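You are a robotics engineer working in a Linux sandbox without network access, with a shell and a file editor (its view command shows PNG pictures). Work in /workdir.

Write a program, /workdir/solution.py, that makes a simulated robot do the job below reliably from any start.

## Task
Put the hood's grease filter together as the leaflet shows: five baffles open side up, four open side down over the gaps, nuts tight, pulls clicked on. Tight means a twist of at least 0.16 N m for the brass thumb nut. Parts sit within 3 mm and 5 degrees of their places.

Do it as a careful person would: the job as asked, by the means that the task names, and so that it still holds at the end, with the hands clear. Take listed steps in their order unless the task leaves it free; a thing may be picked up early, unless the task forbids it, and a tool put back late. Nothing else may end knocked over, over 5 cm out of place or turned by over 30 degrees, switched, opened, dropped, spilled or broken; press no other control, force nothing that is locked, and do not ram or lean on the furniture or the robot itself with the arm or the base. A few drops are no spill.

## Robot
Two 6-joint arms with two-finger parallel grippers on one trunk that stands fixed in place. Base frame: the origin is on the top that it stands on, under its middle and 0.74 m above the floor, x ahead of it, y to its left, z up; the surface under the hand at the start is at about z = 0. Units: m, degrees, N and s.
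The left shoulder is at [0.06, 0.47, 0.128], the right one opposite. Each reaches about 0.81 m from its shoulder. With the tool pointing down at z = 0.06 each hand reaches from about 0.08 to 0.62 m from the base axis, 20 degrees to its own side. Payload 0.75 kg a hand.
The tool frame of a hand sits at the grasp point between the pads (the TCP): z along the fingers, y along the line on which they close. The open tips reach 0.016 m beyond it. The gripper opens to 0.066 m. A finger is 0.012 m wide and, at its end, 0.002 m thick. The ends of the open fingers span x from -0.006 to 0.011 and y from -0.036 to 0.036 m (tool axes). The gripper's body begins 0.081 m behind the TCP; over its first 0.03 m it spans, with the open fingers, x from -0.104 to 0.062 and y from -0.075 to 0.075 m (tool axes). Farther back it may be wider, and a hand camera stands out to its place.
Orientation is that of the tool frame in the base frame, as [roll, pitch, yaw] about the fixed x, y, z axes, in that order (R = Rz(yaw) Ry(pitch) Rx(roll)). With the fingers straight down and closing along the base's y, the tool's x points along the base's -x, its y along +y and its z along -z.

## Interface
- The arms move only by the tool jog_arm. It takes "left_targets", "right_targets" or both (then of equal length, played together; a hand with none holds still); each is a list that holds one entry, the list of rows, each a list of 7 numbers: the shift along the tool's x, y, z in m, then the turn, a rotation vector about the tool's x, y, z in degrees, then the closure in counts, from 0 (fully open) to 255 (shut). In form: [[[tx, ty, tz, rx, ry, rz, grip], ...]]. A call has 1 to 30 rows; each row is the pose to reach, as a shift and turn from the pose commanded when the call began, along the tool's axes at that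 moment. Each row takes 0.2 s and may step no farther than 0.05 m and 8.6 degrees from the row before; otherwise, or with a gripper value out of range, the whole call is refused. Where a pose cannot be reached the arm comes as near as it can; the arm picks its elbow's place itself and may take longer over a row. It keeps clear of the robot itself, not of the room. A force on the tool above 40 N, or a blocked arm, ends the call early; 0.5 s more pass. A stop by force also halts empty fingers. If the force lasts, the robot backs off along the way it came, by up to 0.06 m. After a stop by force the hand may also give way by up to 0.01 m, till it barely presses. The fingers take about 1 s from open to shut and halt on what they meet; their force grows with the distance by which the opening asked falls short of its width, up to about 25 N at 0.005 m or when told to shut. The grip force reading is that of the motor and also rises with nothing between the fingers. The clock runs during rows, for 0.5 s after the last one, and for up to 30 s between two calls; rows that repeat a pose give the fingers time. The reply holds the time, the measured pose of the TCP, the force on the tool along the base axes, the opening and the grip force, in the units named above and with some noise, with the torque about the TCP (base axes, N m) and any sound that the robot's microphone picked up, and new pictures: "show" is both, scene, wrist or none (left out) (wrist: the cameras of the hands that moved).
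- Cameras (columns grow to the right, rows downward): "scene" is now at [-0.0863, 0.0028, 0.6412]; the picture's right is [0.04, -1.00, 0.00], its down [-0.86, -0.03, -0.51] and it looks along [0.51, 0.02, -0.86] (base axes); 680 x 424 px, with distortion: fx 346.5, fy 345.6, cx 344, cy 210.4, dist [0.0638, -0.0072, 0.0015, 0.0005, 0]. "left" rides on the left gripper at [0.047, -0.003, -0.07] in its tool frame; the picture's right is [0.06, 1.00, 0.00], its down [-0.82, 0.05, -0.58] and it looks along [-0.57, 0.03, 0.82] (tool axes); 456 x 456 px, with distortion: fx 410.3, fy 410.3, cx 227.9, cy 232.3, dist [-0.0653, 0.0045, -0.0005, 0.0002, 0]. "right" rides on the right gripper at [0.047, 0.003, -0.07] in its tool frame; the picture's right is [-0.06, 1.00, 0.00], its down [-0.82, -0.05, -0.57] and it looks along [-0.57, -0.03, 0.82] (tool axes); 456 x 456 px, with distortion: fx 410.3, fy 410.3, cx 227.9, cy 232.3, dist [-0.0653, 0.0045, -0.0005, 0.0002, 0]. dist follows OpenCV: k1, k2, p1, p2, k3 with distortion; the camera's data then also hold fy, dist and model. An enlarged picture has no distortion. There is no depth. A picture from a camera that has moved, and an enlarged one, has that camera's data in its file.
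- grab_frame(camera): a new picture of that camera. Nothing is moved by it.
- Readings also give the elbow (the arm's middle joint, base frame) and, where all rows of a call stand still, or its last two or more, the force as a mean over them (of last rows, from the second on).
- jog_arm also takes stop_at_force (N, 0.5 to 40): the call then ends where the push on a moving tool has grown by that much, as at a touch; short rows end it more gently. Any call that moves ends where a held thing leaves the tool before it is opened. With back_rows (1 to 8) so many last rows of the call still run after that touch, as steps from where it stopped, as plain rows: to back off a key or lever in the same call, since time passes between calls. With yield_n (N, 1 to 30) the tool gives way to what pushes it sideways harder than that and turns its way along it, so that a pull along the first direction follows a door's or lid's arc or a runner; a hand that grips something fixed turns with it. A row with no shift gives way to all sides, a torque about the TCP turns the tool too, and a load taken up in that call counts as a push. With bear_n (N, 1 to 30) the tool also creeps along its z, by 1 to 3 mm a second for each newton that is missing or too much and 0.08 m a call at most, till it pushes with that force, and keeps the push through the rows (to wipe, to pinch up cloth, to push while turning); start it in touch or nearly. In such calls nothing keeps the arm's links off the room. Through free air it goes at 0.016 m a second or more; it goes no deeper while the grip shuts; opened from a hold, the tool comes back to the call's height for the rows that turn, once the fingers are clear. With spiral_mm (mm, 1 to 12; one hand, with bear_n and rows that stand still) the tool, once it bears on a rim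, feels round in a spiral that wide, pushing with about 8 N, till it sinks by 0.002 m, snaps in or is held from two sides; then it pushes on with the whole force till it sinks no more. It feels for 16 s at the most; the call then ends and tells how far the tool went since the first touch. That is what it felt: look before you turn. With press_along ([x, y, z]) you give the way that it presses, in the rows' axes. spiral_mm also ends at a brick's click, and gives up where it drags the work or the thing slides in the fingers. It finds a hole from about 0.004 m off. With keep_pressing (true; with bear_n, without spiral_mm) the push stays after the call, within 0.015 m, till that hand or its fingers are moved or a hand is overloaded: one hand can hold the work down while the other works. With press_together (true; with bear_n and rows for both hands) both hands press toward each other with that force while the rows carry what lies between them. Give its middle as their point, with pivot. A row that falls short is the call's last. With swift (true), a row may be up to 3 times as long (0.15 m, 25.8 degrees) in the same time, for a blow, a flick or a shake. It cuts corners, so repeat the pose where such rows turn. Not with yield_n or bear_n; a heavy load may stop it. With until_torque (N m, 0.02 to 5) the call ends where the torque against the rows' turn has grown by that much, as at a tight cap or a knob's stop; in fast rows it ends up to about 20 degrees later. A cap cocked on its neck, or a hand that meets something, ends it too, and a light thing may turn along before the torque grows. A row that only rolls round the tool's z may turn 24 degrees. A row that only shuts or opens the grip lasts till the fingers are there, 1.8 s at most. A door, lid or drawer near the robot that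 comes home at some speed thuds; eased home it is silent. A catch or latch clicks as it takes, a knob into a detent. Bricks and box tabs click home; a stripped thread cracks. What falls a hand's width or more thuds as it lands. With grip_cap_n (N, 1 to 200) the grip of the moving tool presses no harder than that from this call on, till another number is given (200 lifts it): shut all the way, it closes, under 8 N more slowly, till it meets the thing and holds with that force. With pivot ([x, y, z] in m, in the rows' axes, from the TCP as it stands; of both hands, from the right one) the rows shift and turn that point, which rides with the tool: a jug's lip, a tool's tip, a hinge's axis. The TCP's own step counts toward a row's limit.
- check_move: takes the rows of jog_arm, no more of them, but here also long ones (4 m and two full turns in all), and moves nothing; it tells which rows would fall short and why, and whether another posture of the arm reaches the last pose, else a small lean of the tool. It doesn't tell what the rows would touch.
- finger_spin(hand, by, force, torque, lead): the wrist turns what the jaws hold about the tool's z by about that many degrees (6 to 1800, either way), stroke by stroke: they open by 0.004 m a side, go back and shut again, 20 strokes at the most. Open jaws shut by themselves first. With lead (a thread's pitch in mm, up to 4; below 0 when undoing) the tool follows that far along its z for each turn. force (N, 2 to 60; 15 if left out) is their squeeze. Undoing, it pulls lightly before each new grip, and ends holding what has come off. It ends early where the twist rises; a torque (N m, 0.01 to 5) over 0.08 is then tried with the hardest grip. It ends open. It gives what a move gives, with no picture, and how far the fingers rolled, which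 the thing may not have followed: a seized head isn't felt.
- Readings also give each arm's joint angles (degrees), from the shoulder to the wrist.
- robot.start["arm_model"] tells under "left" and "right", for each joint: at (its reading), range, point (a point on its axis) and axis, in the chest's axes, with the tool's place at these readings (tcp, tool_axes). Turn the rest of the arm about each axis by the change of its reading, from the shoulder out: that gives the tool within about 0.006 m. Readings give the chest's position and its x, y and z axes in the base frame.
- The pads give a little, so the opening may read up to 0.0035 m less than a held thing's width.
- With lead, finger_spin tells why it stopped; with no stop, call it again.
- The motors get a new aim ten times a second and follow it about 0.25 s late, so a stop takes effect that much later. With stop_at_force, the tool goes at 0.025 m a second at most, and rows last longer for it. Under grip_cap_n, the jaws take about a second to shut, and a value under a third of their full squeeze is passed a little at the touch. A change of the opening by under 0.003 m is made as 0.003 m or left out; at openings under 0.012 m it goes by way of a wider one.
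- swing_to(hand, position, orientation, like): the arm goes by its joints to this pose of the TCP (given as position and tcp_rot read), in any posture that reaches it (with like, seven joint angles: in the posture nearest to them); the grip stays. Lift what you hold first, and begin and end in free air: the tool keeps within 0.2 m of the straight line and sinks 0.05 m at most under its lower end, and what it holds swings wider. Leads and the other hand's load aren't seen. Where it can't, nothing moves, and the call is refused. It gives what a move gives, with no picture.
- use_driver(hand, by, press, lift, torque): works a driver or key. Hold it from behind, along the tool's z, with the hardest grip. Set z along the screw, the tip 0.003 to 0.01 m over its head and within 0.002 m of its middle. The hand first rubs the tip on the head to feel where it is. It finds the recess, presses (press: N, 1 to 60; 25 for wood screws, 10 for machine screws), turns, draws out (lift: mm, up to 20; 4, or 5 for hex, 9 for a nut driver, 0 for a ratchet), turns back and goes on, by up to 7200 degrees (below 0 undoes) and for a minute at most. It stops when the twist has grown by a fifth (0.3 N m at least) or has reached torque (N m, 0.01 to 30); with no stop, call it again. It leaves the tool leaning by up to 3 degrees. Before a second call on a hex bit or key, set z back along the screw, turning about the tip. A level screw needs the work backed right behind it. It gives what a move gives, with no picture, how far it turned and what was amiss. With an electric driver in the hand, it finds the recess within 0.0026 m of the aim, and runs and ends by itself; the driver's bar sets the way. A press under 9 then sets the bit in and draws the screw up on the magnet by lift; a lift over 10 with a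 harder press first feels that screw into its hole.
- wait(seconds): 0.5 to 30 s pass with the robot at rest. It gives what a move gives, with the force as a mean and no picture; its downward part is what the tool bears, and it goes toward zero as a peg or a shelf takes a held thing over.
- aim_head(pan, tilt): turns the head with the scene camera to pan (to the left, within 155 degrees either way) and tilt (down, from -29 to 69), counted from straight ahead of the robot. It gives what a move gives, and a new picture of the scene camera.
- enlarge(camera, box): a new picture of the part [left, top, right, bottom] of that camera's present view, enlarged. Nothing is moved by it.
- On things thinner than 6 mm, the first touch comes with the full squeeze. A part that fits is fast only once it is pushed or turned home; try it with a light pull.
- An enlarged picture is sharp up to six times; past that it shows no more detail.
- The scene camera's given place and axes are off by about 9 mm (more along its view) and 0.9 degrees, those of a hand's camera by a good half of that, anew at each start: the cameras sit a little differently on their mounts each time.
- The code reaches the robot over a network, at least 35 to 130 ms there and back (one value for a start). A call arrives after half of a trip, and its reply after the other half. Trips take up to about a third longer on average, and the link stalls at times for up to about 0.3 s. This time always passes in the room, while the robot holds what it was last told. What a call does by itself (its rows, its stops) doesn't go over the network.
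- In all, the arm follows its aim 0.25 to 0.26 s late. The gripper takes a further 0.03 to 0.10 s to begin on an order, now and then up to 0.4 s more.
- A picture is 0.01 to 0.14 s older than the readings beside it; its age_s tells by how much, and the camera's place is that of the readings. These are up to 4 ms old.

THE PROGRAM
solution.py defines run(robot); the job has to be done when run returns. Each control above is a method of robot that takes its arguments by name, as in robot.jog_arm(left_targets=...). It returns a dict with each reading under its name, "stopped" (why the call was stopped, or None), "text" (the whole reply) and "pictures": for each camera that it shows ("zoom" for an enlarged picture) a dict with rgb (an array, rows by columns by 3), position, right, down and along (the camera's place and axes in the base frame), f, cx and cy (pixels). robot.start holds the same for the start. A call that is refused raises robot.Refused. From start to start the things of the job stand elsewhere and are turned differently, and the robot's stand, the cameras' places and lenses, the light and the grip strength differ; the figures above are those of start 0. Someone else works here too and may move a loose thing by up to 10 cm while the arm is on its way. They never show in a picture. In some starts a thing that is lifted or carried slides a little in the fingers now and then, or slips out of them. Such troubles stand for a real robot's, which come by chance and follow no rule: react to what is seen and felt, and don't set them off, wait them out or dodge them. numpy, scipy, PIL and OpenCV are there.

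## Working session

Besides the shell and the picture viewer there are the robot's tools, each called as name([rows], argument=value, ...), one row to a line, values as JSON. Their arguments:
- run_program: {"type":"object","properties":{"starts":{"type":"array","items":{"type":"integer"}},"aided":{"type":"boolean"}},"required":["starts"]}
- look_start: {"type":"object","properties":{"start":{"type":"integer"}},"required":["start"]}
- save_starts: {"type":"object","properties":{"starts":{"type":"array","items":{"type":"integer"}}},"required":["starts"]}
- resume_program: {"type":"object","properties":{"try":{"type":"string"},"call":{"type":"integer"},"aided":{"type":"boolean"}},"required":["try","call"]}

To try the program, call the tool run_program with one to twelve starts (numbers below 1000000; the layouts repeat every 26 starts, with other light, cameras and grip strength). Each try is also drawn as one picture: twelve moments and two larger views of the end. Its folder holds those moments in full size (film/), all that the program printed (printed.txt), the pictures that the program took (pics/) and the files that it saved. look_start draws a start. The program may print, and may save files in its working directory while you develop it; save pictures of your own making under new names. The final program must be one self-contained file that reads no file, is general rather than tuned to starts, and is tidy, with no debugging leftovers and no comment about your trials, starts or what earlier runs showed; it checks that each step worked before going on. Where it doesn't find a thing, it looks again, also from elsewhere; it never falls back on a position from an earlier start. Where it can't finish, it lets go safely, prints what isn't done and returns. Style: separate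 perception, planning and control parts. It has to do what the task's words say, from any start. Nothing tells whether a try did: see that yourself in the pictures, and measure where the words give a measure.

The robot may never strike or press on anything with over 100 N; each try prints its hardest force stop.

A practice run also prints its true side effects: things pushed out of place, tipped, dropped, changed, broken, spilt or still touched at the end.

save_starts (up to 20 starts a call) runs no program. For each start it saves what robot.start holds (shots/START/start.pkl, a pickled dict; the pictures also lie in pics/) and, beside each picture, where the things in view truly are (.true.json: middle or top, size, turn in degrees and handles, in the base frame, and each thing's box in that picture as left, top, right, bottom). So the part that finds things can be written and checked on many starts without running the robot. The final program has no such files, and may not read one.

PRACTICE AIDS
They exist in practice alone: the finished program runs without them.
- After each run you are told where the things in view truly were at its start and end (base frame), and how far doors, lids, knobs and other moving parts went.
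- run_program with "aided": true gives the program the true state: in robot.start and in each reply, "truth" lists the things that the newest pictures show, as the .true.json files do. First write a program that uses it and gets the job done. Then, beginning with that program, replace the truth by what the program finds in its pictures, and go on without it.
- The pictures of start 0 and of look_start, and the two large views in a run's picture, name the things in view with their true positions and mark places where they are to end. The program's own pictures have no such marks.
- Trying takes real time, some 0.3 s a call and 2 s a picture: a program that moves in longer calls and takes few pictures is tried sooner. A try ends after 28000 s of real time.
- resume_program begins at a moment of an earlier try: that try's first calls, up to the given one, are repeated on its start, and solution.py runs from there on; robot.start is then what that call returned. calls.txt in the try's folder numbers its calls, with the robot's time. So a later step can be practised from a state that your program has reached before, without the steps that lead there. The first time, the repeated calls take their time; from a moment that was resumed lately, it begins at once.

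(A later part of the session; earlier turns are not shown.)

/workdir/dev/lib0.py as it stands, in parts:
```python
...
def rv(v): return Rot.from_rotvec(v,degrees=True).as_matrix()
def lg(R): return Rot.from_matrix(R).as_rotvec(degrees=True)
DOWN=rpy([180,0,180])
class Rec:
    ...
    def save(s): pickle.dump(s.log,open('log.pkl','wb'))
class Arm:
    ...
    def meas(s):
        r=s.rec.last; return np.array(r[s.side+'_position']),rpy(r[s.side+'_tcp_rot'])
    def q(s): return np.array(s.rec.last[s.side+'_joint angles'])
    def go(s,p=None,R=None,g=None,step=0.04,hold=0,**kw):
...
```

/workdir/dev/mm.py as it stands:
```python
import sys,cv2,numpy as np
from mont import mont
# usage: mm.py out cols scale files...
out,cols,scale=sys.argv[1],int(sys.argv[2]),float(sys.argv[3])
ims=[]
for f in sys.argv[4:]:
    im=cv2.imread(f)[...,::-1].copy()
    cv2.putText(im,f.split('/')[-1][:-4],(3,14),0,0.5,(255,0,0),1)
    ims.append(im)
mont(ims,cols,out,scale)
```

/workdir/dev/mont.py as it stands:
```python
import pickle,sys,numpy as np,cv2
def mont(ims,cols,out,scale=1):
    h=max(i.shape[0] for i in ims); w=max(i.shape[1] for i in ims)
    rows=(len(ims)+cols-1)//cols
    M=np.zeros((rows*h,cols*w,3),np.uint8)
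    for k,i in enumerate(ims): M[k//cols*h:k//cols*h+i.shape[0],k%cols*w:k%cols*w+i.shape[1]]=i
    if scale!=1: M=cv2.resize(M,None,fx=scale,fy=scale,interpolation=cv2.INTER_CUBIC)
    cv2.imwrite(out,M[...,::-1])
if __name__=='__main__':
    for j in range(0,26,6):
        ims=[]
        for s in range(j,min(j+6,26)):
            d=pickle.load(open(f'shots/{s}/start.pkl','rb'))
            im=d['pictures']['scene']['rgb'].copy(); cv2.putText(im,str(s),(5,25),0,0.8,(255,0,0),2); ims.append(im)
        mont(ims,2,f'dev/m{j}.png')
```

```bash
cd /workdir; grep -v zoom runs/005_start0/printed.txt | grep -v '^right_\|^chest\|^head' | cut -c1-200 | sed 's/  */ /g'; P=runs/005_start0/pics; ls $P/*.png | tr '\n' ' ' | sed "s#$P/##g"
```

```text
left hand would fall short: row 2 (row 2: the arm is stretched; short by 0.385 m and 0.0 degrees; no clear posture reaches the last pose from here) dict_keys(['stopped', 'text', 'left hand would fall 
time: 1.6
left_position: [0.3302, 0.1982, 0.1903]
left_tcp_rot: [178.8, -1.2, 179.8]
left_force: [5.3, -4.8, 0.4]
left_ft_torque: [0.14, 0.1, 0.04]
left_gripper_width: 0.066
left_grip_force: 0.1
left_joint angles: [45.1, 6.0, 0.0, 89.8, 0.1, 85.9, 44.9]
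left_elbow: [0.1238, 0.406, 0.42]
time: 2.8
left_position: [0.3265, 0.1033, 0.1432]
left_tcp_rot: [178.8, -0.9, 179.9]
left_force: [-3.6, 4.4, -1.5]
left_ft_torque: [0.12, 0.17, -0.01]
left_gripper_width: 0.066
left_grip_force: 0.0
left_joint angles: [54.0, 20.7, 0.0, 77.8, 0.1, 83.0, 53.7]
left_elbow: [0.1549, 0.339, 0.3879]
left joints allow a turn about the tool's z of: [230.0, -120.0]
time: 5.3
left_position: [0.3275, 0.1024, 0.1435]
left_tcp_rot: [178.9, -0.8, 179.9]
left_force: [-3.3, 5.0, -0.9]
left_mean force: [-3.56, 4.82, -0.71]
left_ft_torque: [0.07, 0.11, -0.01]
left_gripper_width: 0.066
left_grip_force: 0.0
left_joint angles: [54.0, 20.9, 0.0, 77.6, 0.0, 83.0, 53.8]
left_elbow: [0.156, 0.339, 0.3868]
ax0 1 t 6.1 cmd [0.3315 0.1 0.15 ] err [-3.8 1.9 -7.4] [ 1.2 0.9 -0.11] [54. 21.1 0. 77.4 0. 83. 53.8] [-4.5, 5.0, -0.3] 1.39
ax0 1 t 6.8 cmd [0.333 0.1 0.15 ] err [-4. 1.5 -6.3] [ 1. 0.7 -0.11] [53.9 21.1 0. 77.1 0. 83. 53.7] [-4.2, 4.7, -1.5] 0.71
ax0 1 t 7.6 cmd [0.3345 0.1 0.15 ] err [-3.7 1.7 -6.3] [ 0.9 0.7 -0.01] [53.7 21.2 0. 77. 0. 83. 53.6] [-3.5, 6.3, -1.3] 0.66
ax0 1 t 8.4 cmd [0.336 0.1 0.15 ] err [-3.6 1.6 -6.4] [ 0.8 0.6 -0. ] [53.5 21.4 0. 76.7 0. 83. 53.4] [-4.2, 5.8, -1.6] 0.68
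ax0 1 t 9.2 cmd [0.3375 0.1 0.15 ] err [-3.3 1.5 -7.3] [ 0.9 0.6 -0. ] [53.3 21.6 0. 76.5 0. 83. 53.2] [-4.5, 5.8, -1.1] 0.67
ax0 1 t 9.9 cmd [0.339 0.1 0.15 ] err [-3.2 1.3 -7. ] [ 0.8 0.6 -0. ] [53.2 21.9 0. 76.1 0. 83.1 53.1] [-4.6, 6.5, -1.1] 0.76
ax0 -1 t 10.7 cmd [0.3375 0.1 0.15 ] err [-1.6 1.3 -6.9] [ 0.8 0.6 -0. ] [53.2 21.9 0. 76.1 0. 83.1 53.1] [-3.2, 3.5, -0.8] 0.66
ax0 -1 t 11.5 cmd [0.336 0.1 0.15 ] err [-0.1 1.3 -6.9] [ 0.8 0.6 -0. ] [53.2 21.9 0. 76.1 0. 83.1 53.1] [-1.4, 2.3, -0.5] 1.43
ax0 -1 t 12.2 cmd [0.3345 0.1 0.15 ] err [ 1.1 1.6 -7.4] [0.9 0.7 0.09] [53.2 21.9 0. 76.2 0. 83.1 53.2] [2.1, -2.4, 1.1] 0.9
ax0 -1 t 13.0 cmd [0.333 0.1 0.15 ] err [ 1.5 1. -7.5] [0.9 0.7 0.09] [53.4 21.9 0. 76.2 0. 83.1 53.4] [1.7, -3.2, 1.2] 0.85
ax0 -1 t 13.8 cmd [0.3315 0.1 0.15 ] err [ 1.5 1.4 -9.2] [1.2 0.8 0.09] [53.5 21.8 0. 76.6 0. 83. 53.5] [4.2, -3.9, 1.1] 0.73
ax0 -1 t 14.5 cmd [0.33 0.1 0.15] err [ 1.3 1.6 -10.9] [1.4 1. 0.09] [53.6 21.8 0. 76.9 0. 82.9 53.7] [3.8, -5.3, 1.3] 0.95
ax0 -1 t 15.3 cmd [0.3285 0.1 0.15 ] err [ 1.2 1.8 -13. ] [1.5 1.1 0.09] [53.8 21.8 0. 77.4 0. 82.7 53.8] [5.4, -6.2, 0.9] 0.72
ax0 -1 t 16.1 cmd [0.327 0.1 0.15 ] err [ 0.6 1.5 -14.5] [1.7 1.2 0.08] [54. 21.8 0. 77.7 0. 82.6 54. ] [4.8, -6.4, 0.3] 0.84
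ax0 -1 t 16.8 cmd [0.3255 0.1 0.15 ] err [ 0.7 1.1 -15.2] [ 1.7 1.2 -0.02] [54.2 21.7 0. 77.9 0. 82.5 54.2] [5.7, -6.8, 0.9] 1.58
ax0 -1 t 17.6 cmd [0.324 0.1 0.15 ] err [ 1.1 1.6 -14.6] [ 1.7 1.2 -0.02] [54.3 21.5 0. 78.2 0. 82.4 54.3] [5.1, -6.5, 1.1] 0.94
ax0 -1 t 18.4 cmd [0.3225 0.1 0.15 ] err [ 1.2 0.8 -15. ] [ 1.7 1.2 -0.02] [54.4 21.4 0. 78.3 0. 82.3 54.4] [5.9, -6.4, 1.0] 0.74
ax0 -1 t 19.1 cmd [0.321 0.1 0.15 ] err [ 1.7 1.5 -14.3] [1.7 1.2 0.08] [54.5 21.2 0. 78.6 0. 82.3 54.5] [5.7, -6.3, 1.1] 0.71
ax0 1 t 19.9 cmd [0.3225 0.1 0.15 ] err [ 0.1 1.5 -14.2] [1.6 1.1 0.08] [54.5 21.2 0. 78.6 0. 82.3 54.5] [3.6, -5.2, -0.1] 1.0
ax0 1 t 20.7 cmd [0.324 0.1 0.15 ] err [ -1.4 1.5 -14. ] [ 1.6 1.1 -0.02] [54.5 21.2 0. 78.6 0. 82.3 54.5] [1.3, -2.0, -1.0] 0.75
ax0 1 t 21.4 cmd [0.3255 0.1 0.15 ] err [ -2.8 1.4 -13.8] [ 1.6 1.1 -0.02] [54.5 21.2 0. 78.5 0. 82.3 54.5] [-0.3, 1.2, -1.6] 0.64
ax0 1 t 22.2 cmd [0.327 0.1 0.15 ] err [ -4.1 1. -13.4] [ 1.5 1.1 -0.11] [54.5 21.2 0. 78.4 0. 82.3 54.3] [-0.9, 2.4, -3.7] 1.25
ax0 1 t 23.0 cmd [0.3285 0.1 0.15 ] err [ -3.3 1. -11.8] [ 1.3 0.9 -0.11] [54.3 21.2 0. 78.1 0. 82.3 54.1] [-2.9, 3.6, -2.5] 0.64
ax0 1 t 23.7 cmd [0.33 0.1 0.15] err [-2.9 1. -9.2] [ 1.1 0.8 -0.11] [54.1 21.2 0. 77.6 0. 82.6 54. ] [-3.3, 4.2, -3.0] 0.67
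ax1 1 t 24.5 cmd [0.33 0.1015 0.15 ] err [-2.1 0.1 -9.2] [ 1.1 0.8 -0.11] [54. 21.2 0. 77.6 0. 82.6 53.8] [-0.2, -1.5, -0.7] 0.69
ax1 1 t 25.2 cmd [0.33 0.103 0.15 ] err [-0.6 -0.5 -9.3] [ 1.1 0.8 -0.01] [53.8 21.2 0. 77.6 0. 82.6 53.7] [3.3, -4.1, 2.4] 0.67
ax1 1 t 26.0 cmd [0.33 0.1045 0.15 ] err [ -1.2 -0.9 -10.9] [ 1.3 0.9 -0.01] [53.8 21.1 0. 78. 0. 82.4 53.7] [3.5, -5.3, 1.1] 0.68
ax1 1 t 26.8 cmd [0.33 0.106 0.15 ] err [ -1.2 -1.6 -11.5] [ 1.4 1. -0.11] [53.7 21.1 0. 78.2 0. 82.4 53.5] [3.8, -5.8, 1.3] 0.66
ax1 1 t 27.6 cmd [0.33 0.1075 0.15 ] err [ -0.9 -0.8 -14.1] [ 1.6 1.1 -0.02] [53.5 21.1 0. 78.7 0. 82.2 53.4] [4.7, -7.3, 1.2] 1.18
ax1 1 t 28.3 cmd [0.33 0.109 0.15 ] err [ -1.6 -1. -14.6] [ 1.6 1.2 -0.12] [53.4 20.8 0. 79.2 0. 82. 53.3] [5.1, -6.7, 0.6] 0.73
ax1 -1 t 29.1 cmd [0.33 0.1075 0.15 ] err [ -1.5 0.6 -14.5] [ 1.6 1.2 -0.02] [53.4 20.8 0. 79.2 0. 82. 53.3] [2.5, -2.6, -1.1] 0.77
ax1 -1 t 29.9 cmd [0.33 0.106 0.15 ] err [ -1.5 2.1 -14.3] [ 1.6 1.2 -0.02] [53.4 20.8 0. 79.2 0. 82. 53.3] [-0.7, 0.8, -1.9] 0.77
ax1 -1 t 30.6 cmd [0.33 0.1045 0.15 ] err [ -1.2 2.8 -13.1] [ 1.4 1. -0.01] [53.4 20.8 0. 79. 0. 82. 53.3] [-2.7, 2.0, -3.0] 0.72
ax1 -1 t 31.4 cmd [0.33 0.103 0.15 ] err [ -0.2 3.3 -10.8] [1.2 0.8 0.09] [53.5 20.8 0. 78.5 0. 82.2 53.5] [-2.6, 3.3, -3.2] 0.91
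ax1 -1 t 32.1 cmd [0.33 0.1015 0.15 ] err [-0.9 3.2 -9.2] [1.1 0.7 0.09] [53.6 20.8 0. 78.2 0. 82.3 53.6] [-2.5, 3.5, -2.9] 0.63
ax1 -1 t 32.9 cmd [0.33 0.1 0.15] err [-0.1 3.5 -7.3] [0.9 0.6 0.1] [53.6 20.8 0. 77.9 0. 82.4 53.7] [-3.4, 6.5, -1.7] 1.22
ax1 -1 t 33.7 cmd [0.33 0.0985 0.15 ] err [-0.5 3.8 -7.3] [ 0.8 0.6 -0. ] [53.8 20.9 0. 77.6 0. 82.5 53.8] [-4.4, 5.1, -0.8] 0.72
ax1 -1 t 34.5 cmd [0.33 0.097 0.15 ] err [-0.7 3.9 -7. ] [ 0.9 0.6 -0. ] [53.9 21.1 0. 77.2 0. 82.7 53.9] [-3.1, 5.5, -1.8] 0.71
ax1 -1 t 35.2 cmd [0.33 0.0955 0.15 ] err [-0.5 3.3 -6.7] [ 0.8 0.6 -0. ] [54. 21.5 0. 76.6 0. 82.9 54. ] [-3.0, 4.8, -2.7] 0.85
ax1 -1 t 36.0 cmd [0.33 0.094 0.15 ] err [-0.8 3.5 -6.4] [ 0.9 0.6 -0. ] [54.2 21.7 0. 76.3 0. 83.1 54.1] [-4.3, 5.6, -1.7] 0.7
ax1 -1 t 36.8 cmd [0.33 0.0925 0.15 ] err [-0.2 3.7 -6.4] [ 0.9 0.6 -0. ] [54.2 21.9 0. 75.9 0. 83.2 54.2] [-3.8, 5.4, -1.8] 0.62
ax1 -1 t 37.5 cmd [0.33 0.091 0.15 ] err [-0.6 3.9 -6.7] [ 0.9 0.6 -0. ] [54.3 22.1 0. 75.6 0. 83.3 54.3] [-3.6, 5.4, -1.1] 0.84
ax1 1 t 38.3 cmd [0.33 0.0925 0.15 ] err [-0.6 2.3 -6.6] [ 0.9 0.6 -0. ] [54.3 22.1 0. 75.6 0. 83.3 54.3] [-2.9, 4.2, -1.1] 1.24
ax1 1 t 39.1 cmd [0.33 0.094 0.15 ] err [-0.6 0.8 -6.7] [ 0.9 0.6 -0. ] [54.3 22.1 0. 75.6 0. 83.3 54.3] [-0.3, -0.3, 1.1] 0.85
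ax1 1 t 39.8 cmd [0.33 0.0955 0.15 ] err [-0.6 -0.7 -6.8] [ 0.9 0.6 -0. ] [54.3 22.1 0. 75.6 0. 83.3 54.3] [2.2, -3.3, 1.2] 0.66
ax1 1 t 40.6 cmd [0.33 0.097 0.15 ] err [-1.8 -0.5 -9.5] [ 1.2 0.8 -0.11] [54.3 22.1 0. 76.2 0. 83.2 54.1] [3.7, -4.4, 0.4] 0.67
ax1 1 t 41.4 cmd [0.33 0.0985 0.15 ] err [ -1.5 0. -12. ] [ 1.4 1. -0.11] [54.2 22.1 0. 76.7 0. 83. 54. ] [3.1, -5.7, 1.3] 0.59
ax1 1 t 42.1 cmd [0.33 0.1 0.15] err [ -1.4 -0.6 -13. ] [ 1.5 1.1 -0.11] [54.1 22.1 0. 76.9 0. 82.9 53.9] [4.9, -6.1, 0.4] 0.72
ax2 1 t 42.9 cmd [0.33 0.1 0.1515] err [ -1.4 -0.5 -14.4] [ 1.5 1. -0.11] [54. 22.1 0. 76.9 0. 82.9 53.9] [2.4, -4.3, -0.3] 0.6
ax2 1 t 43.7 cmd [0.33 0.1 0.153] err [ -1.6 -0.2 -15.8] [ 1.6 1.1 -0.12] [54. 22.1 0. 76.9 0. 83. 53.9] [3.0, -3.8, -1.8] 1.29
ax2 1 t 44.5 cmd [0.33 0.1 0.1545] err [ -1.9 0.7 -17.1] [ 1.8 1.3 -0.12] [54. 22. 0. 76.9 0. 83.3 53.9] [-0.5, -1.2, -3.1] 0.64
ax2 1 t 45.2 cmd [0.33 0.1 0.156] err [ -2.1 1. -18.3] [ 1.9 1.3 -0.12] [54. 22. 0. 76.9 0. 83.4 53.9] [0.9, -2.3, -2.4] 0.71
ax2 1 t 46.0 cmd [0.33 0.1 0.1575] err [ -2.2 1.3 -18.2] [ 2. 1.4 -0.12] [54. 22. 0. 76.6 0. 83.8 53.9] [0.6, -0.6, -3.2] 0.62
ax2 1 t 46.8 cmd [0.33 0.1 0.159] err [ -2.2 1.4 -19.3] [ 2. 1.4 -0.12] [54. 22. 0. 76.6 0. 83.9 53.9] [0.6, 0.2, -4.0] 0.67
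ax2 -1 t 47.5 cmd [0.33 0.1 0.1575] err [ -2.3 1.3 -17.5] [ 2. 1.4 -0.12] [54. 22. 0. 76.6 0. 83.9 53.9] [0.2, -0.2, -3.3] 0.66
ax2 -1 t 48.3 cmd [0.33 0.1 0.156] err [ -2.2 1.3 -15.8] [ 1.9 1.3 -0.12] [54. 21.9 0. 76.6 0. 83.9 53.9] [2.5, -3.7, -0.1] 0.7
ax2 -1 t 49.1 cmd [0.33 0.1 0.1545] err [ -1.7 0.4 -14.2] [ 1.7 1.2 -0.12] [54. 21.9 0. 76.6 0. 83.6 53.9] [3.5, -5.0, -0.8] 1.3
ax2 -1 t 49.8 cmd [0.33 0.1 0.153] err [ -1.3 0.4 -13.2] [ 1.5 1.1 -0.11] [54. 21.9 0. 76.7 0. 83.3 53.9] [3.9, -6.0, 0.7] 0.83
ax2 -1 t 50.6 cmd [0.33 0.1 0.1515] err [ -1.3 0.4 -12.8] [ 1.5 1.1 -0.11] [54. 21.9 0. 77. 0. 83. 53.9] [4.1, -5.9, 0.5] 0.81
ax2 -1 t 51.4 cmd [0.33 0.1 0.15] err [ -1.1 0.3 -11.5] [ 1.5 1. -0.11] [54. 21.8 0. 77.1 0. 82.9 53.8] [3.9, -6.1, 1.6] 0.82
ax2 -1 t 52.1 cmd [0.33 0.1 0.1485] err [ -1. 0.1 -11. ] [ 1.4 0.9 -0.11] [54. 21.8 0. 77.2 0. 82.6 53.8] [3.9, -5.5, 2.0] 0.76
ax2 -1 t 52.9 cmd [0.33 0.1 0.147] err [ -1.1 0.3 -10.2] [ 1.3 0.9 -0.11] [54. 21.8 0. 77.4 0. 82.5 53.8] [3.1, -4.6, 0.6] 0.65
ax2 -1 t 53.7 cmd [0.33 0.1 0.1455] err [ -1. 0.3 -10.2] [ 1.3 0.9 -0.11] [54. 21.8 0. 77.7 0. 82. 53.8] [2.6, -5.4, 1.5] 0.64
ax2 -1 t 54.4 cmd [0.33 0.1 0.144] err [-0.9 0.2 -9.6] [ 1.2 0.8 -0.11] [54. 21.8 0. 77.9 0. 81.8 53.8] [3.7, -5.0, 1.8] 1.26
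ax2 -1 t 55.2 cmd [0.33 0.1 0.1425] err [-0.8 0.3 -8.5] [ 1.1 0.8 -0.11] [54. 21.8 0. 78. 0. 81.6 53.8] [2.6, -4.9, 1.0] 0.76
ax2 -1 t 56.0 cmd [0.33 0.1 0.141] err [-0.9 0.1 -8.5] [ 1.1 0.7 -0.11] [54. 21.8 0. 78.3 0. 81.3 53.8] [1.4, -3.7, 2.3] 0.82
ax2 1 t 56.7 cmd [0.33 0.1 0.1425] err [ -1. 0.2 -10.1] [ 1.1 0.7 -0.11] [54. 21.8 0. 78.3 0. 81.3 53.8] [0.6, 0.9, -0.8] 0.66
ax2 1 t 57.5 cmd [0.33 0.1 0.144] err [ -1.1 0.5 -11.5] [ 1.2 0.8 -0.11] [54. 21.8 0. 78.3 0. 81.4 53.8] [0.5, -0.4, -1.4] 0.85
ax2 1 t 58.2 cmd [0.33 0.1 0.1455] err [ -1.3 1.2 -12.8] [ 1.3 0.9 -0.11] [54. 21.7 0. 78.3 0. 81.6 53.8] [-0.8, 0.5, -1.7] 0.96
ax2 1 t 59.0 cmd [0.33 0.1 0.147] err [ -1.8 1.7 -14.2] [ 1.5 1. -0.11] [54. 21.7 0. 78.3 0. 81.9 53.8] [-1.5, 1.6, -2.9] 0.84
ax2 1 t 59.8 cmd [0.33 0.1 0.1485] err [ -2.1 2.1 -15.4] [ 1.6 1.1 -0.12] [54. 21.7 0. 78.2 0. 82. 53.8] [-0.4, 0.6, -2.5] 1.35
ax2 1 t 60.5 cmd [0.33 0.1 0.15] err [ -2.4 2.4 -15.4] [ 1.7 1.2 -0.12] [54. 21.7 0. 77.9 0. 82.4 53.8] [-1.5, 1.6, -3.5] 0.82
wait t 62.1 cmd [0.33 0.1 0.15] err [ -2.1 2.2 -14.7] [ 1.6 1.1 -0.12] [54. 21.7 0. 77.9 0. 82.5 53.8] [-0.9, 1.3, -2.1] 1.24
wait t 63.7 cmd [0.33 0.1 0.15] err [ -1.9 2.1 -14.3] [ 1.6 1.1 -0.12] [53.9 21.7 0. 77.8 0. 82.5 53.8] [0.1, -0.3, -1.6] 1.15
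wait t 65.2 cmd [0.33 0.1 0.15] err [ -1.9 2. -13.7] [ 1.6 1.1 -0.12] [53.9 21.6 0. 77.8 0. 82.5 53.8] [0.1, -1.0, -1.3] 1.45
wait t 66.8 cmd [0.33 0.1 0.15] err [ -1.8 1.9 -13.4] [ 1.5 1. -0.01] [53.9 21.6 0. 77.7 0. 82.5 53.8] [0.8, -0.9, -1.5] 1.8
pic t 68.3 cmd [0.4 0.07 0.11] err [-2.4 2.7 -8.1] [0.9 0.7 0.09] [49.6 36.6 0. 59.4 0. 85.1 49.7] [-5.8, 7.0, -1.7] 2.16
pic t 70.7 cmd [0.22 0.07 0.11] err [ 0.4 -0.4 -12.7] [ 1.8 0.7 -0.21] [68.2 19. 0. 89.5 0. 73.5 68. ] [3.0, -6.8, -0.5] 2.94
pic t 72.8 cmd [0.33 0.18 0.09] err [ -1.1 0.9 -10.5] [1.4 1.2 0.09] [ 47.1 13.7 0. 101.2 0. 67. 47.2] [3.6, -5.3, 0.0] 2.49
pic t 74.8 cmd [0.36 0.31 0.08] err [-2.5 -0.1 -7.2] [0.8 1.3 0.09] [ 28.3 4.6 0. 115.3 0. 61.6 28.3] [5.2, -3.7, 0.3] 2.77
000_left.png 000_right.png 000_scene.png 093_left.png 094_zoom.png 095_zoom.png 096_zoom.png 097_zoom.png 098_left.png 100_zoom.png 101_zoom.png 102_zoom.png 103_zoom.png 104_left.png 105_zoom.png 106_zoom.png 107_zoom.png 108_zoom.png 109_left.png 110_zoom.png 111_zoom.png 112_zoom.png 113_zoom.png 
```

```bash
cd /workdir; P=runs/005_start0/pics; python3 dev/mm.py dev/a.png 2 1.3 $P/*3_left.png $P/098_left.png $P/104_left.png $P/109_left.png; python3 dev/mm.py dev/b.png 2 1.3 $P/09[4-7]_zoom.png
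```

```text
(no output)
```

View /workdir/dev/a.png

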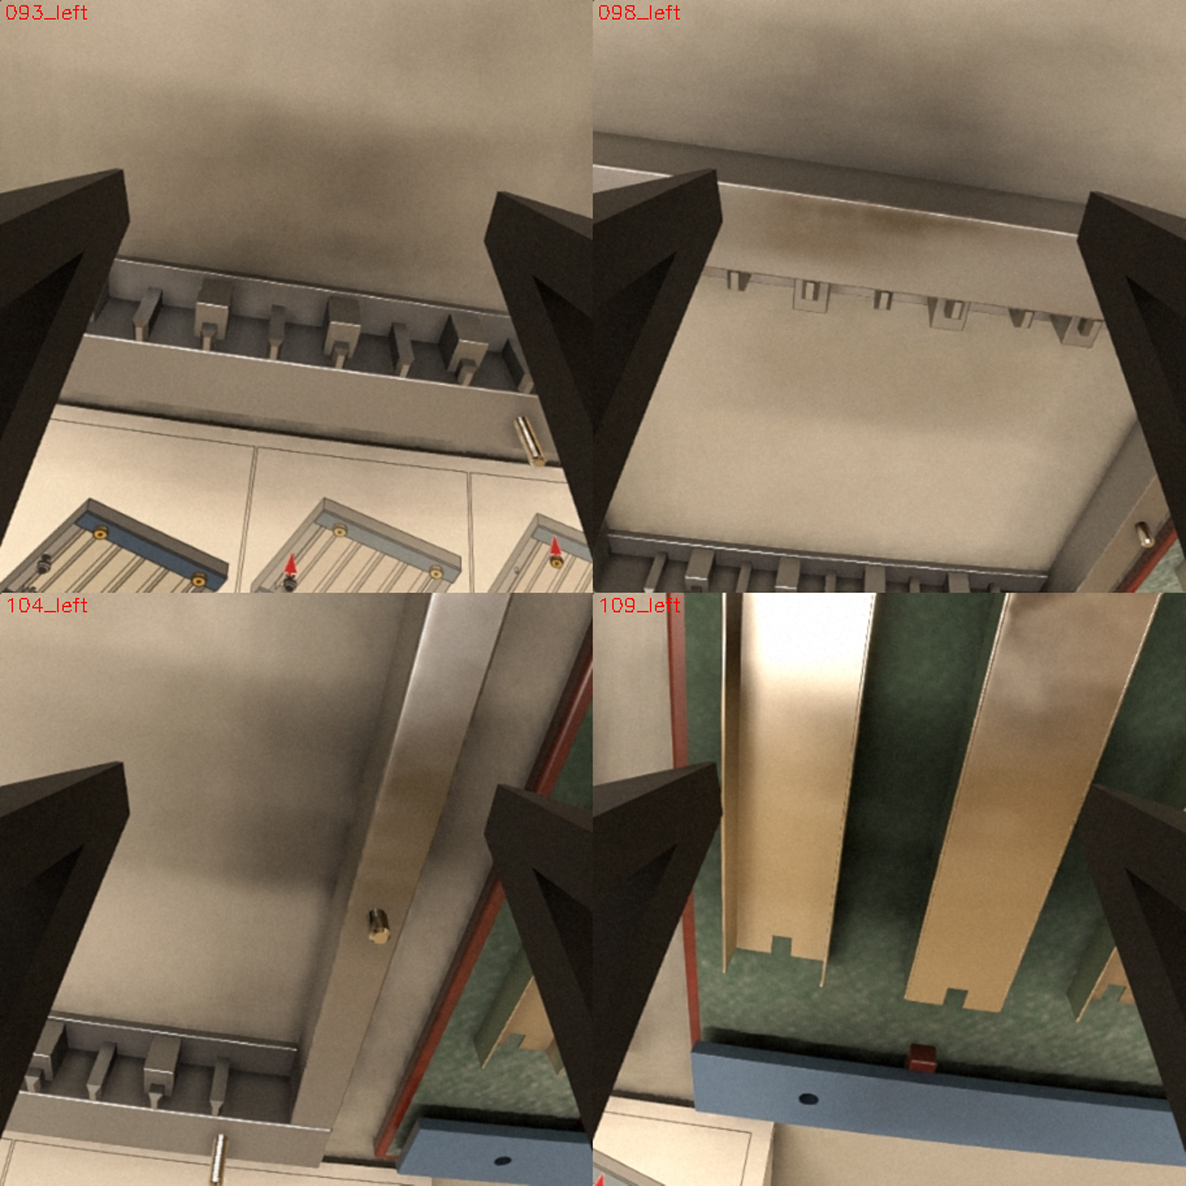

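```bash
cd /workdir; P=runs/005_start0/pics; python3 dev/mm.py dev/b.png 2 1.5 $P/096_zoom.png $P/097_zoom.png $P/107_zoom.png $P/101_zoom.png
```

```text
(no output)
```

View /workdir/dev/b.png

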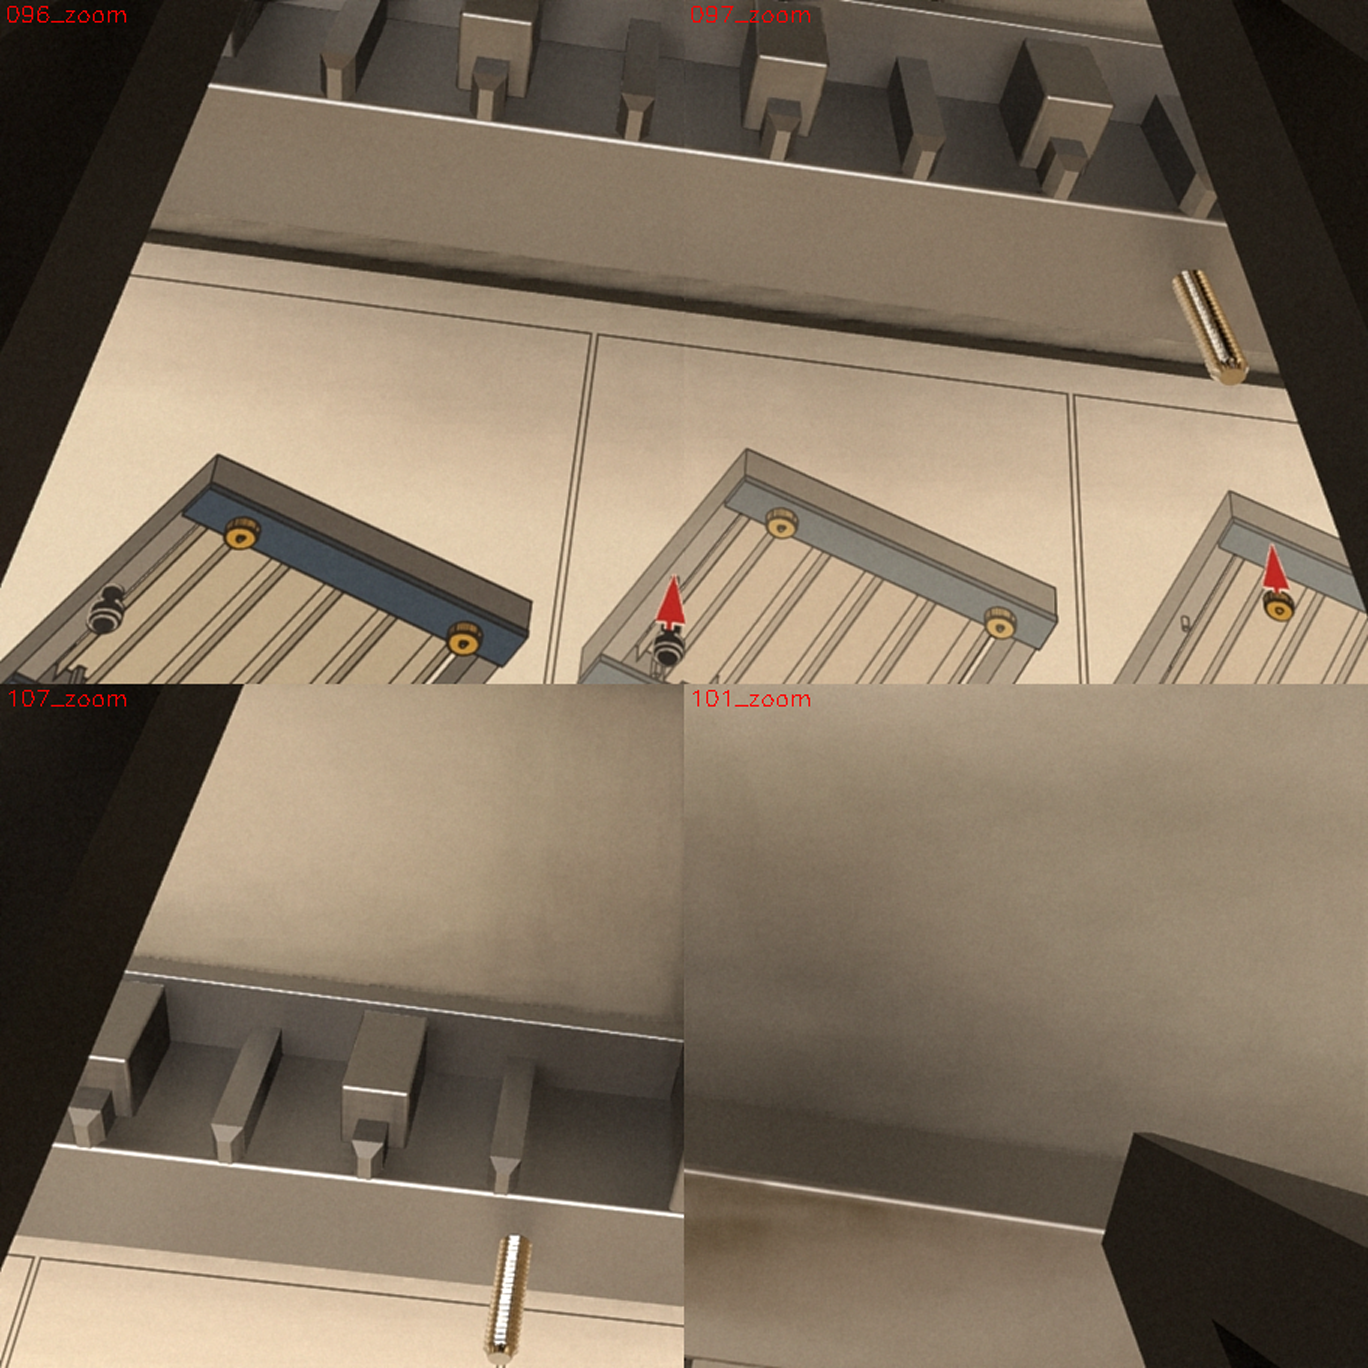

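```bash
cd /workdir; cat >> dev/lib0.py <<'E'
def proj(p,P):
    d=np.array(P)-p['position']; z=d@p['along']
    return np.array([p['cx']+p['f']*(d@p['right'])/z, p['cy']+p['f']*(d@p['down'])/z])
class RecP(Rec):
    def strip(s,r):
        return dict(r)
def Rz(a): return rv([0,0,a])
E
cat > solution.py <<'E'
import sys; sys.path.insert(0,'/workdir/dev')
from lib0 import *
def run(robot):
    rec=RecP(robot); L=Arm(rec,'left'); R=Arm(rec,'right')
    rec('swing_to',hand='left',position=[0.3,0.55,0.25],orientation=[180,0,180]); L.p=np.array([0.3,0.55,0.25]); L.R=DOWN
    rec('swing_to',hand='right',position=[0.3,-0.55,0.25],orientation=[180,0,180]); R.p=np.array([0.3,-0.55,0.25]); R.R=DOWN
    p=rec('aim_head',pan=6,tilt=50)['pictures']['scene']
    def zoom(P,k):
        u,v=proj(p,P); w,h=340/k,212/k
        rec('enlarge',camera='scene',box=[int(u-w),int(v-h),int(u+w),int(v+h)])
    zoom([0.37,0.07,0.02],3.3)
    for P in ([0.47,0.15,0.02],[0.47,-0.01,0.02],[0.27,0.15,0.02],[0.27,-0.01,0.02],[0.37,0.17,0.02],[0.37,-0.03,0.02],[0.42,-0.3,0.02],[0.115,-0.09,0],[0.46,0.32,0.02]): zoom(P,6)
    zoom([0.58,0.07,0.12],2)
    # gripper views
    for yaw in (0,90,-90):
        L.go([0.25,0.1,0.2],Rz(yaw)@DOWN); zoom([0.25,0.1,0.3],1.7)
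        if yaw==90: L.go(R=DOWN)
    rng=np.random.default_rng(0)
    for A,sg in ((L,1),(R,-1)):
        A.go([0.3,sg*0.3,0.25],DOWN)
        n=0
        while n<32:
            tgt=np.array([rng.uniform(0.25,0.48),rng.uniform(-0.06,0.5) if sg>0 else rng.uniform(-0.33,0.15),0.02])
            yaw=rng.uniform(-120,60)*sg; pit=rng.uniform(-25,25); rol=rng.uniform(-20,20)
            if n>=26: yaw=-90*sg+rng.uniform(-10,10); pit=rng.uniform(20,40)
            Rm=Rz(yaw)@DOWN@rv([0,pit,0])@rv([rol,0,0])
            al=Rm@np.array([-0.57,0,0.82]); cam=tgt-al*rng.uniform(0.2,0.32)
            tcp=cam-Rm@np.array([0.047,0,-0.07]); w=tcp-0.2*Rm[:,2]-np.array([0.06,0.47*sg,0.128])
            if not(0.12<tcp[2] and 0.15<tcp[0]<0.42 and 0.25<np.linalg.norm(w)<0.58 and tcp[1]*sg>-0.08 and al[2]<-0.4): continue
            A.go([*A.p[:2],max(A.p[2],0.16)])
            A.go(tcp,Rm,hold=2); rec('grab_frame',camera=A.side); n+=1
            pm,Rr=A.meas(); print(A.side,n,((pm-tcp)*1000).round(0),lg(Rr@Rm.T).round(1),A.q())
        A.go([0.3,sg*0.3,0.25],DOWN); A.go([0.3,sg*0.55,0.25],DOWN)
    rec.save()
E
```

```text
(no output)
```

run_program(starts=[0])

```text
start 0: the program ran to its end; ended at 275 s after 219 calls; force stops 0; side effects: none; picture: runs/006_start0/film.png
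truly, at the start (base frame, m): filter frame middle [0.37, 0.07, 0.025], turned -90.0 degrees; filter baffle middle [0.33, 0.511, 0.016], turned 90.0 degrees; filter baffle middle [0.33, 0.453, 0.016], turned 90.0 degrees; filter baffle middle [0.33, 0.395, 0.016], turned -90.0 degrees; filter baffle middle [0.33, 0.337, 0.016], turned 90.0 degrees; filter baffle middle [0.33, 0.279, 0.016], turned -90.0 degrees; filter baffle middle [0.323, -0.12, 0.016], turned 90.0 degrees; filter baffle middle [0.323, -0.176, 0.016], turned -90.0 degrees; filter baffle middle [0.323, -0.232, 0.016], turned 90.0 degrees; filter baffle middle [0.324, -0.288, 0.016], turned 90.0 degrees; blue clamp bar middle [0.493, 0.395, 0.021], turned -90.0 degrees; blue clamp bar middle [0.486, -0.245, 0.021], turned -90.0 degrees; black pull middle [0.39, -0.34, 0.023], turned 90.0 degrees; black pull middle [0.071, -0.299, 0.014], turned -29.0 degrees; brass thumb nut middle [0.279, -0.489, 0.007], turned -25.0 degrees; brass thumb nut middle [0.115, -0.09, 0.007], turned -2.0 degrees
truly, at the end (base frame, m): filter frame middle [0.37, 0.07, 0.025], turned -90.0 degrees; filter baffle middle [0.33, 0.511, 0.016], turned 90.0 degrees; filter baffle middle [0.33, 0.453, 0.016], turned 90.0 degrees; filter baffle middle [0.33, 0.395, 0.016], turned -90.0 degrees; filter baffle middle [0.33, 0.337, 0.016], turned 90.0 degrees; filter baffle middle [0.33, 0.279, 0.016], turned -90.0 degrees; filter baffle middle [0.323, -0.12, 0.016], turned 90.0 degrees; filter baffle middle [0.323, -0.176, 0.016], turned -90.0 degrees; filter baffle middle [0.323, -0.232, 0.016], turned 90.0 degrees; filter baffle middle [0.324, -0.288, 0.016], turned 90.0 degrees; blue clamp bar middle [0.493, 0.395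, 0.021], turned -90.0 degrees; blue clamp bar middle [0.486, -0.245, 0.021], turned -90.0 degrees; black pull middle [0.39, -0.34, 0.023], turned 90.0 degrees; black pull middle [0.071, -0.299, 0.014], turned -29.0 degrees; brass thumb nut middle [0.279, -0.489, 0.007], turned -25.0 degrees; brass thumb nut middle [0.115, -0.09, 0.007], turned -2.0 degrees
-46.3]
right 3 [-2. -1. -6.] [-0.6  1.1  0.2] [ 27.1 -17.    0.  123.9   7.5  60.4  28.3]
right 4 [ 0. -2. -7.] [-1.  -0.2  0.2] [72.3 39.7  0.  50.5  6.1 96.2 81.2]
right 5 [  0.  -0. -14.] [-1.7  1.2 -0. ] [ 44.7  10.4   0.   89.6   1.4  69.4 -50.4]
right 6 [ 0. -2. -8.] [-1.3  0.9 -0.1] [ 52.5   1.7   0.  105.8   4.5  73.9  79.2]
right 7 [-2. -1. -7.] [-0.8  0.8 -0.2] [ 50.3   7.    0.   88.  -10.8  94.5 -28.5]
right 8 [-0. -2. -5.] [-1.   0.7 -0.1] [ 47.  -16.6   0.  131.4  18.7  57.9  11.1]
right 9 [-3. -1. -7.] [-0.5  0.7  0.2] [26.8 16.2  0.  80.2 16.  88.9 59.5]
right 10 [-1. -4. -7.] [-0.9  0.7 -0.5] [ 42.8  25.2   0.   77.3  25.7  73.9 -67.6]
right 11 [-1. -2. -6.] [-1.   0.6  0. ] [ 73.4  23.1   0.   69.5 -18.6  87.8 -15.6]
right 12 [  1.   0. -13.] [-1.7  1.   0.5] [46.2 13.9  0.  83.5 19.8 82.2 46. ]
right 13 [-1. -1. -9.] [-1.   1.4 -0.5] [ 46.    4.    0.  104.1 -11.8  78.  -30.1]
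right 14 [-0. -0. -8.] [-1.2  1.   0.4] [ 44.1   4.    0.  100.    8.7  94.   50.1]
right 15 [-2. -2. -9.] [-0.8  0.5  0.4] [ 72.6  28.8   0.   60.2 -11.4  83.2 120.6]
right 16 [ -2.  -1. -10.] [-0.5  1.8 -0.3] [ 18.1  -2.6   0.  104.6 -11.3  72.3 -63.9]
right 17 [-0. -2. -5.] [-0.9  0.9  0.2] [ 28.8  -4.4   0.  116.7  10.9  84.9  -1.3]
right 18 [-1.  2. -8.] [-0.8  1.2 -0.1] [ 38.1  -4.8   0.  110.5 -18.3  69.1 -65.7]
right 19 [ 1. -1. -6.] [-0.9  0.7  0.2] [ 45.9  -7.1   0.  113.7  -2.   78.2  -8.9]
right 20 [ 0. -1. -8.] [-1.1  0.5  0. ] [66.5 27.   0.  66.6 -7.4 87.5 47.4]
right 21 [ 0.  2. -8.] [-1.3  0.4 -0.2] [ 55.1   1.6   0.  103.2  -1.   83.7  33.4]
right 22 [-3. -3. -5.] [-0.7  0.8 -0.1] [ 28.1   0.2   0.  114.6  26.5  61.2 -78.6]
right 23 [ 0. -3. -6.] [-0.9  0.4  0.4] [ 62.5  28.8   0.   61.8  -7.4 109.   70.1]
right 24 [ 1. -0. -9.] [-0.9  1.3  0.1] [ 27.9   2.1   0.   90.8  -9.9  95.4 -42.2]
right 25 [-1. -3. -6.] [-1.1  0.6 -0. ] [47.2 11.6  0.  80.  -1.2 95.7 48.1]
right 26 [-3. -1. -4.] [-0.2  0.6 -0.1] [  5.1   4.1   0.  102.7   8.5  81.5 -49.4]
right 27 [-1. -1. -6.] [-0.4  0.3 -0.2] [ 54.9  21.    0.   71.4 -17.4 117.2 -39.8]
right 28 [-1. -2. -5.] [-1.4  0.5  0.3] [ 67.1  29.7   0.   62.4  -9.8 109.2 -18.1]
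right 29 [ -2.   0. -13.] [-1.2  1.2 -0.1] [ 57.8  24.9   0.   85.7 -34.7  93.1 -32.3]
right 30 [ 0. -2. -6.] [-0.6  0.4  0.1] [ 58.4  29.    0.   61.8 -30.6 108.5 -35.7]
right 31 [  0.   1. -12.] [-1.2  1.6 -0.3] [ 44.5  19.4   0.   78.9 -32.6  99.5 -49.3]
right 32 [-0.  0. -3.] [-0.4  0.4  0.4] [ 52.   22.6   0.   80.1 -30.1 102.6 -35.4]
```

```bash
cd /workdir; P=runs/006_start0/pics; ls $P/*zoom.png | tr '\n' ' ' | sed "s#$P/##g"; python3 dev/mm.py dev/a.png 2 1 $(ls $P/*zoom.png | tail -4);  python3 dev/mm.py dev/b.png 2 1 $(ls $P/*zoom.png | sed -n '2p;4p;6p;8,10p')
```

```text
004_zoom.png 005_zoom.png 006_zoom.png 007_zoom.png 008_zoom.png 009_zoom.png 010_zoom.png 011_zoom.png 012_zoom.png 013_zoom.png 014_zoom.png 016_zoom.png 019_zoom.png 023_zoom.png 
```

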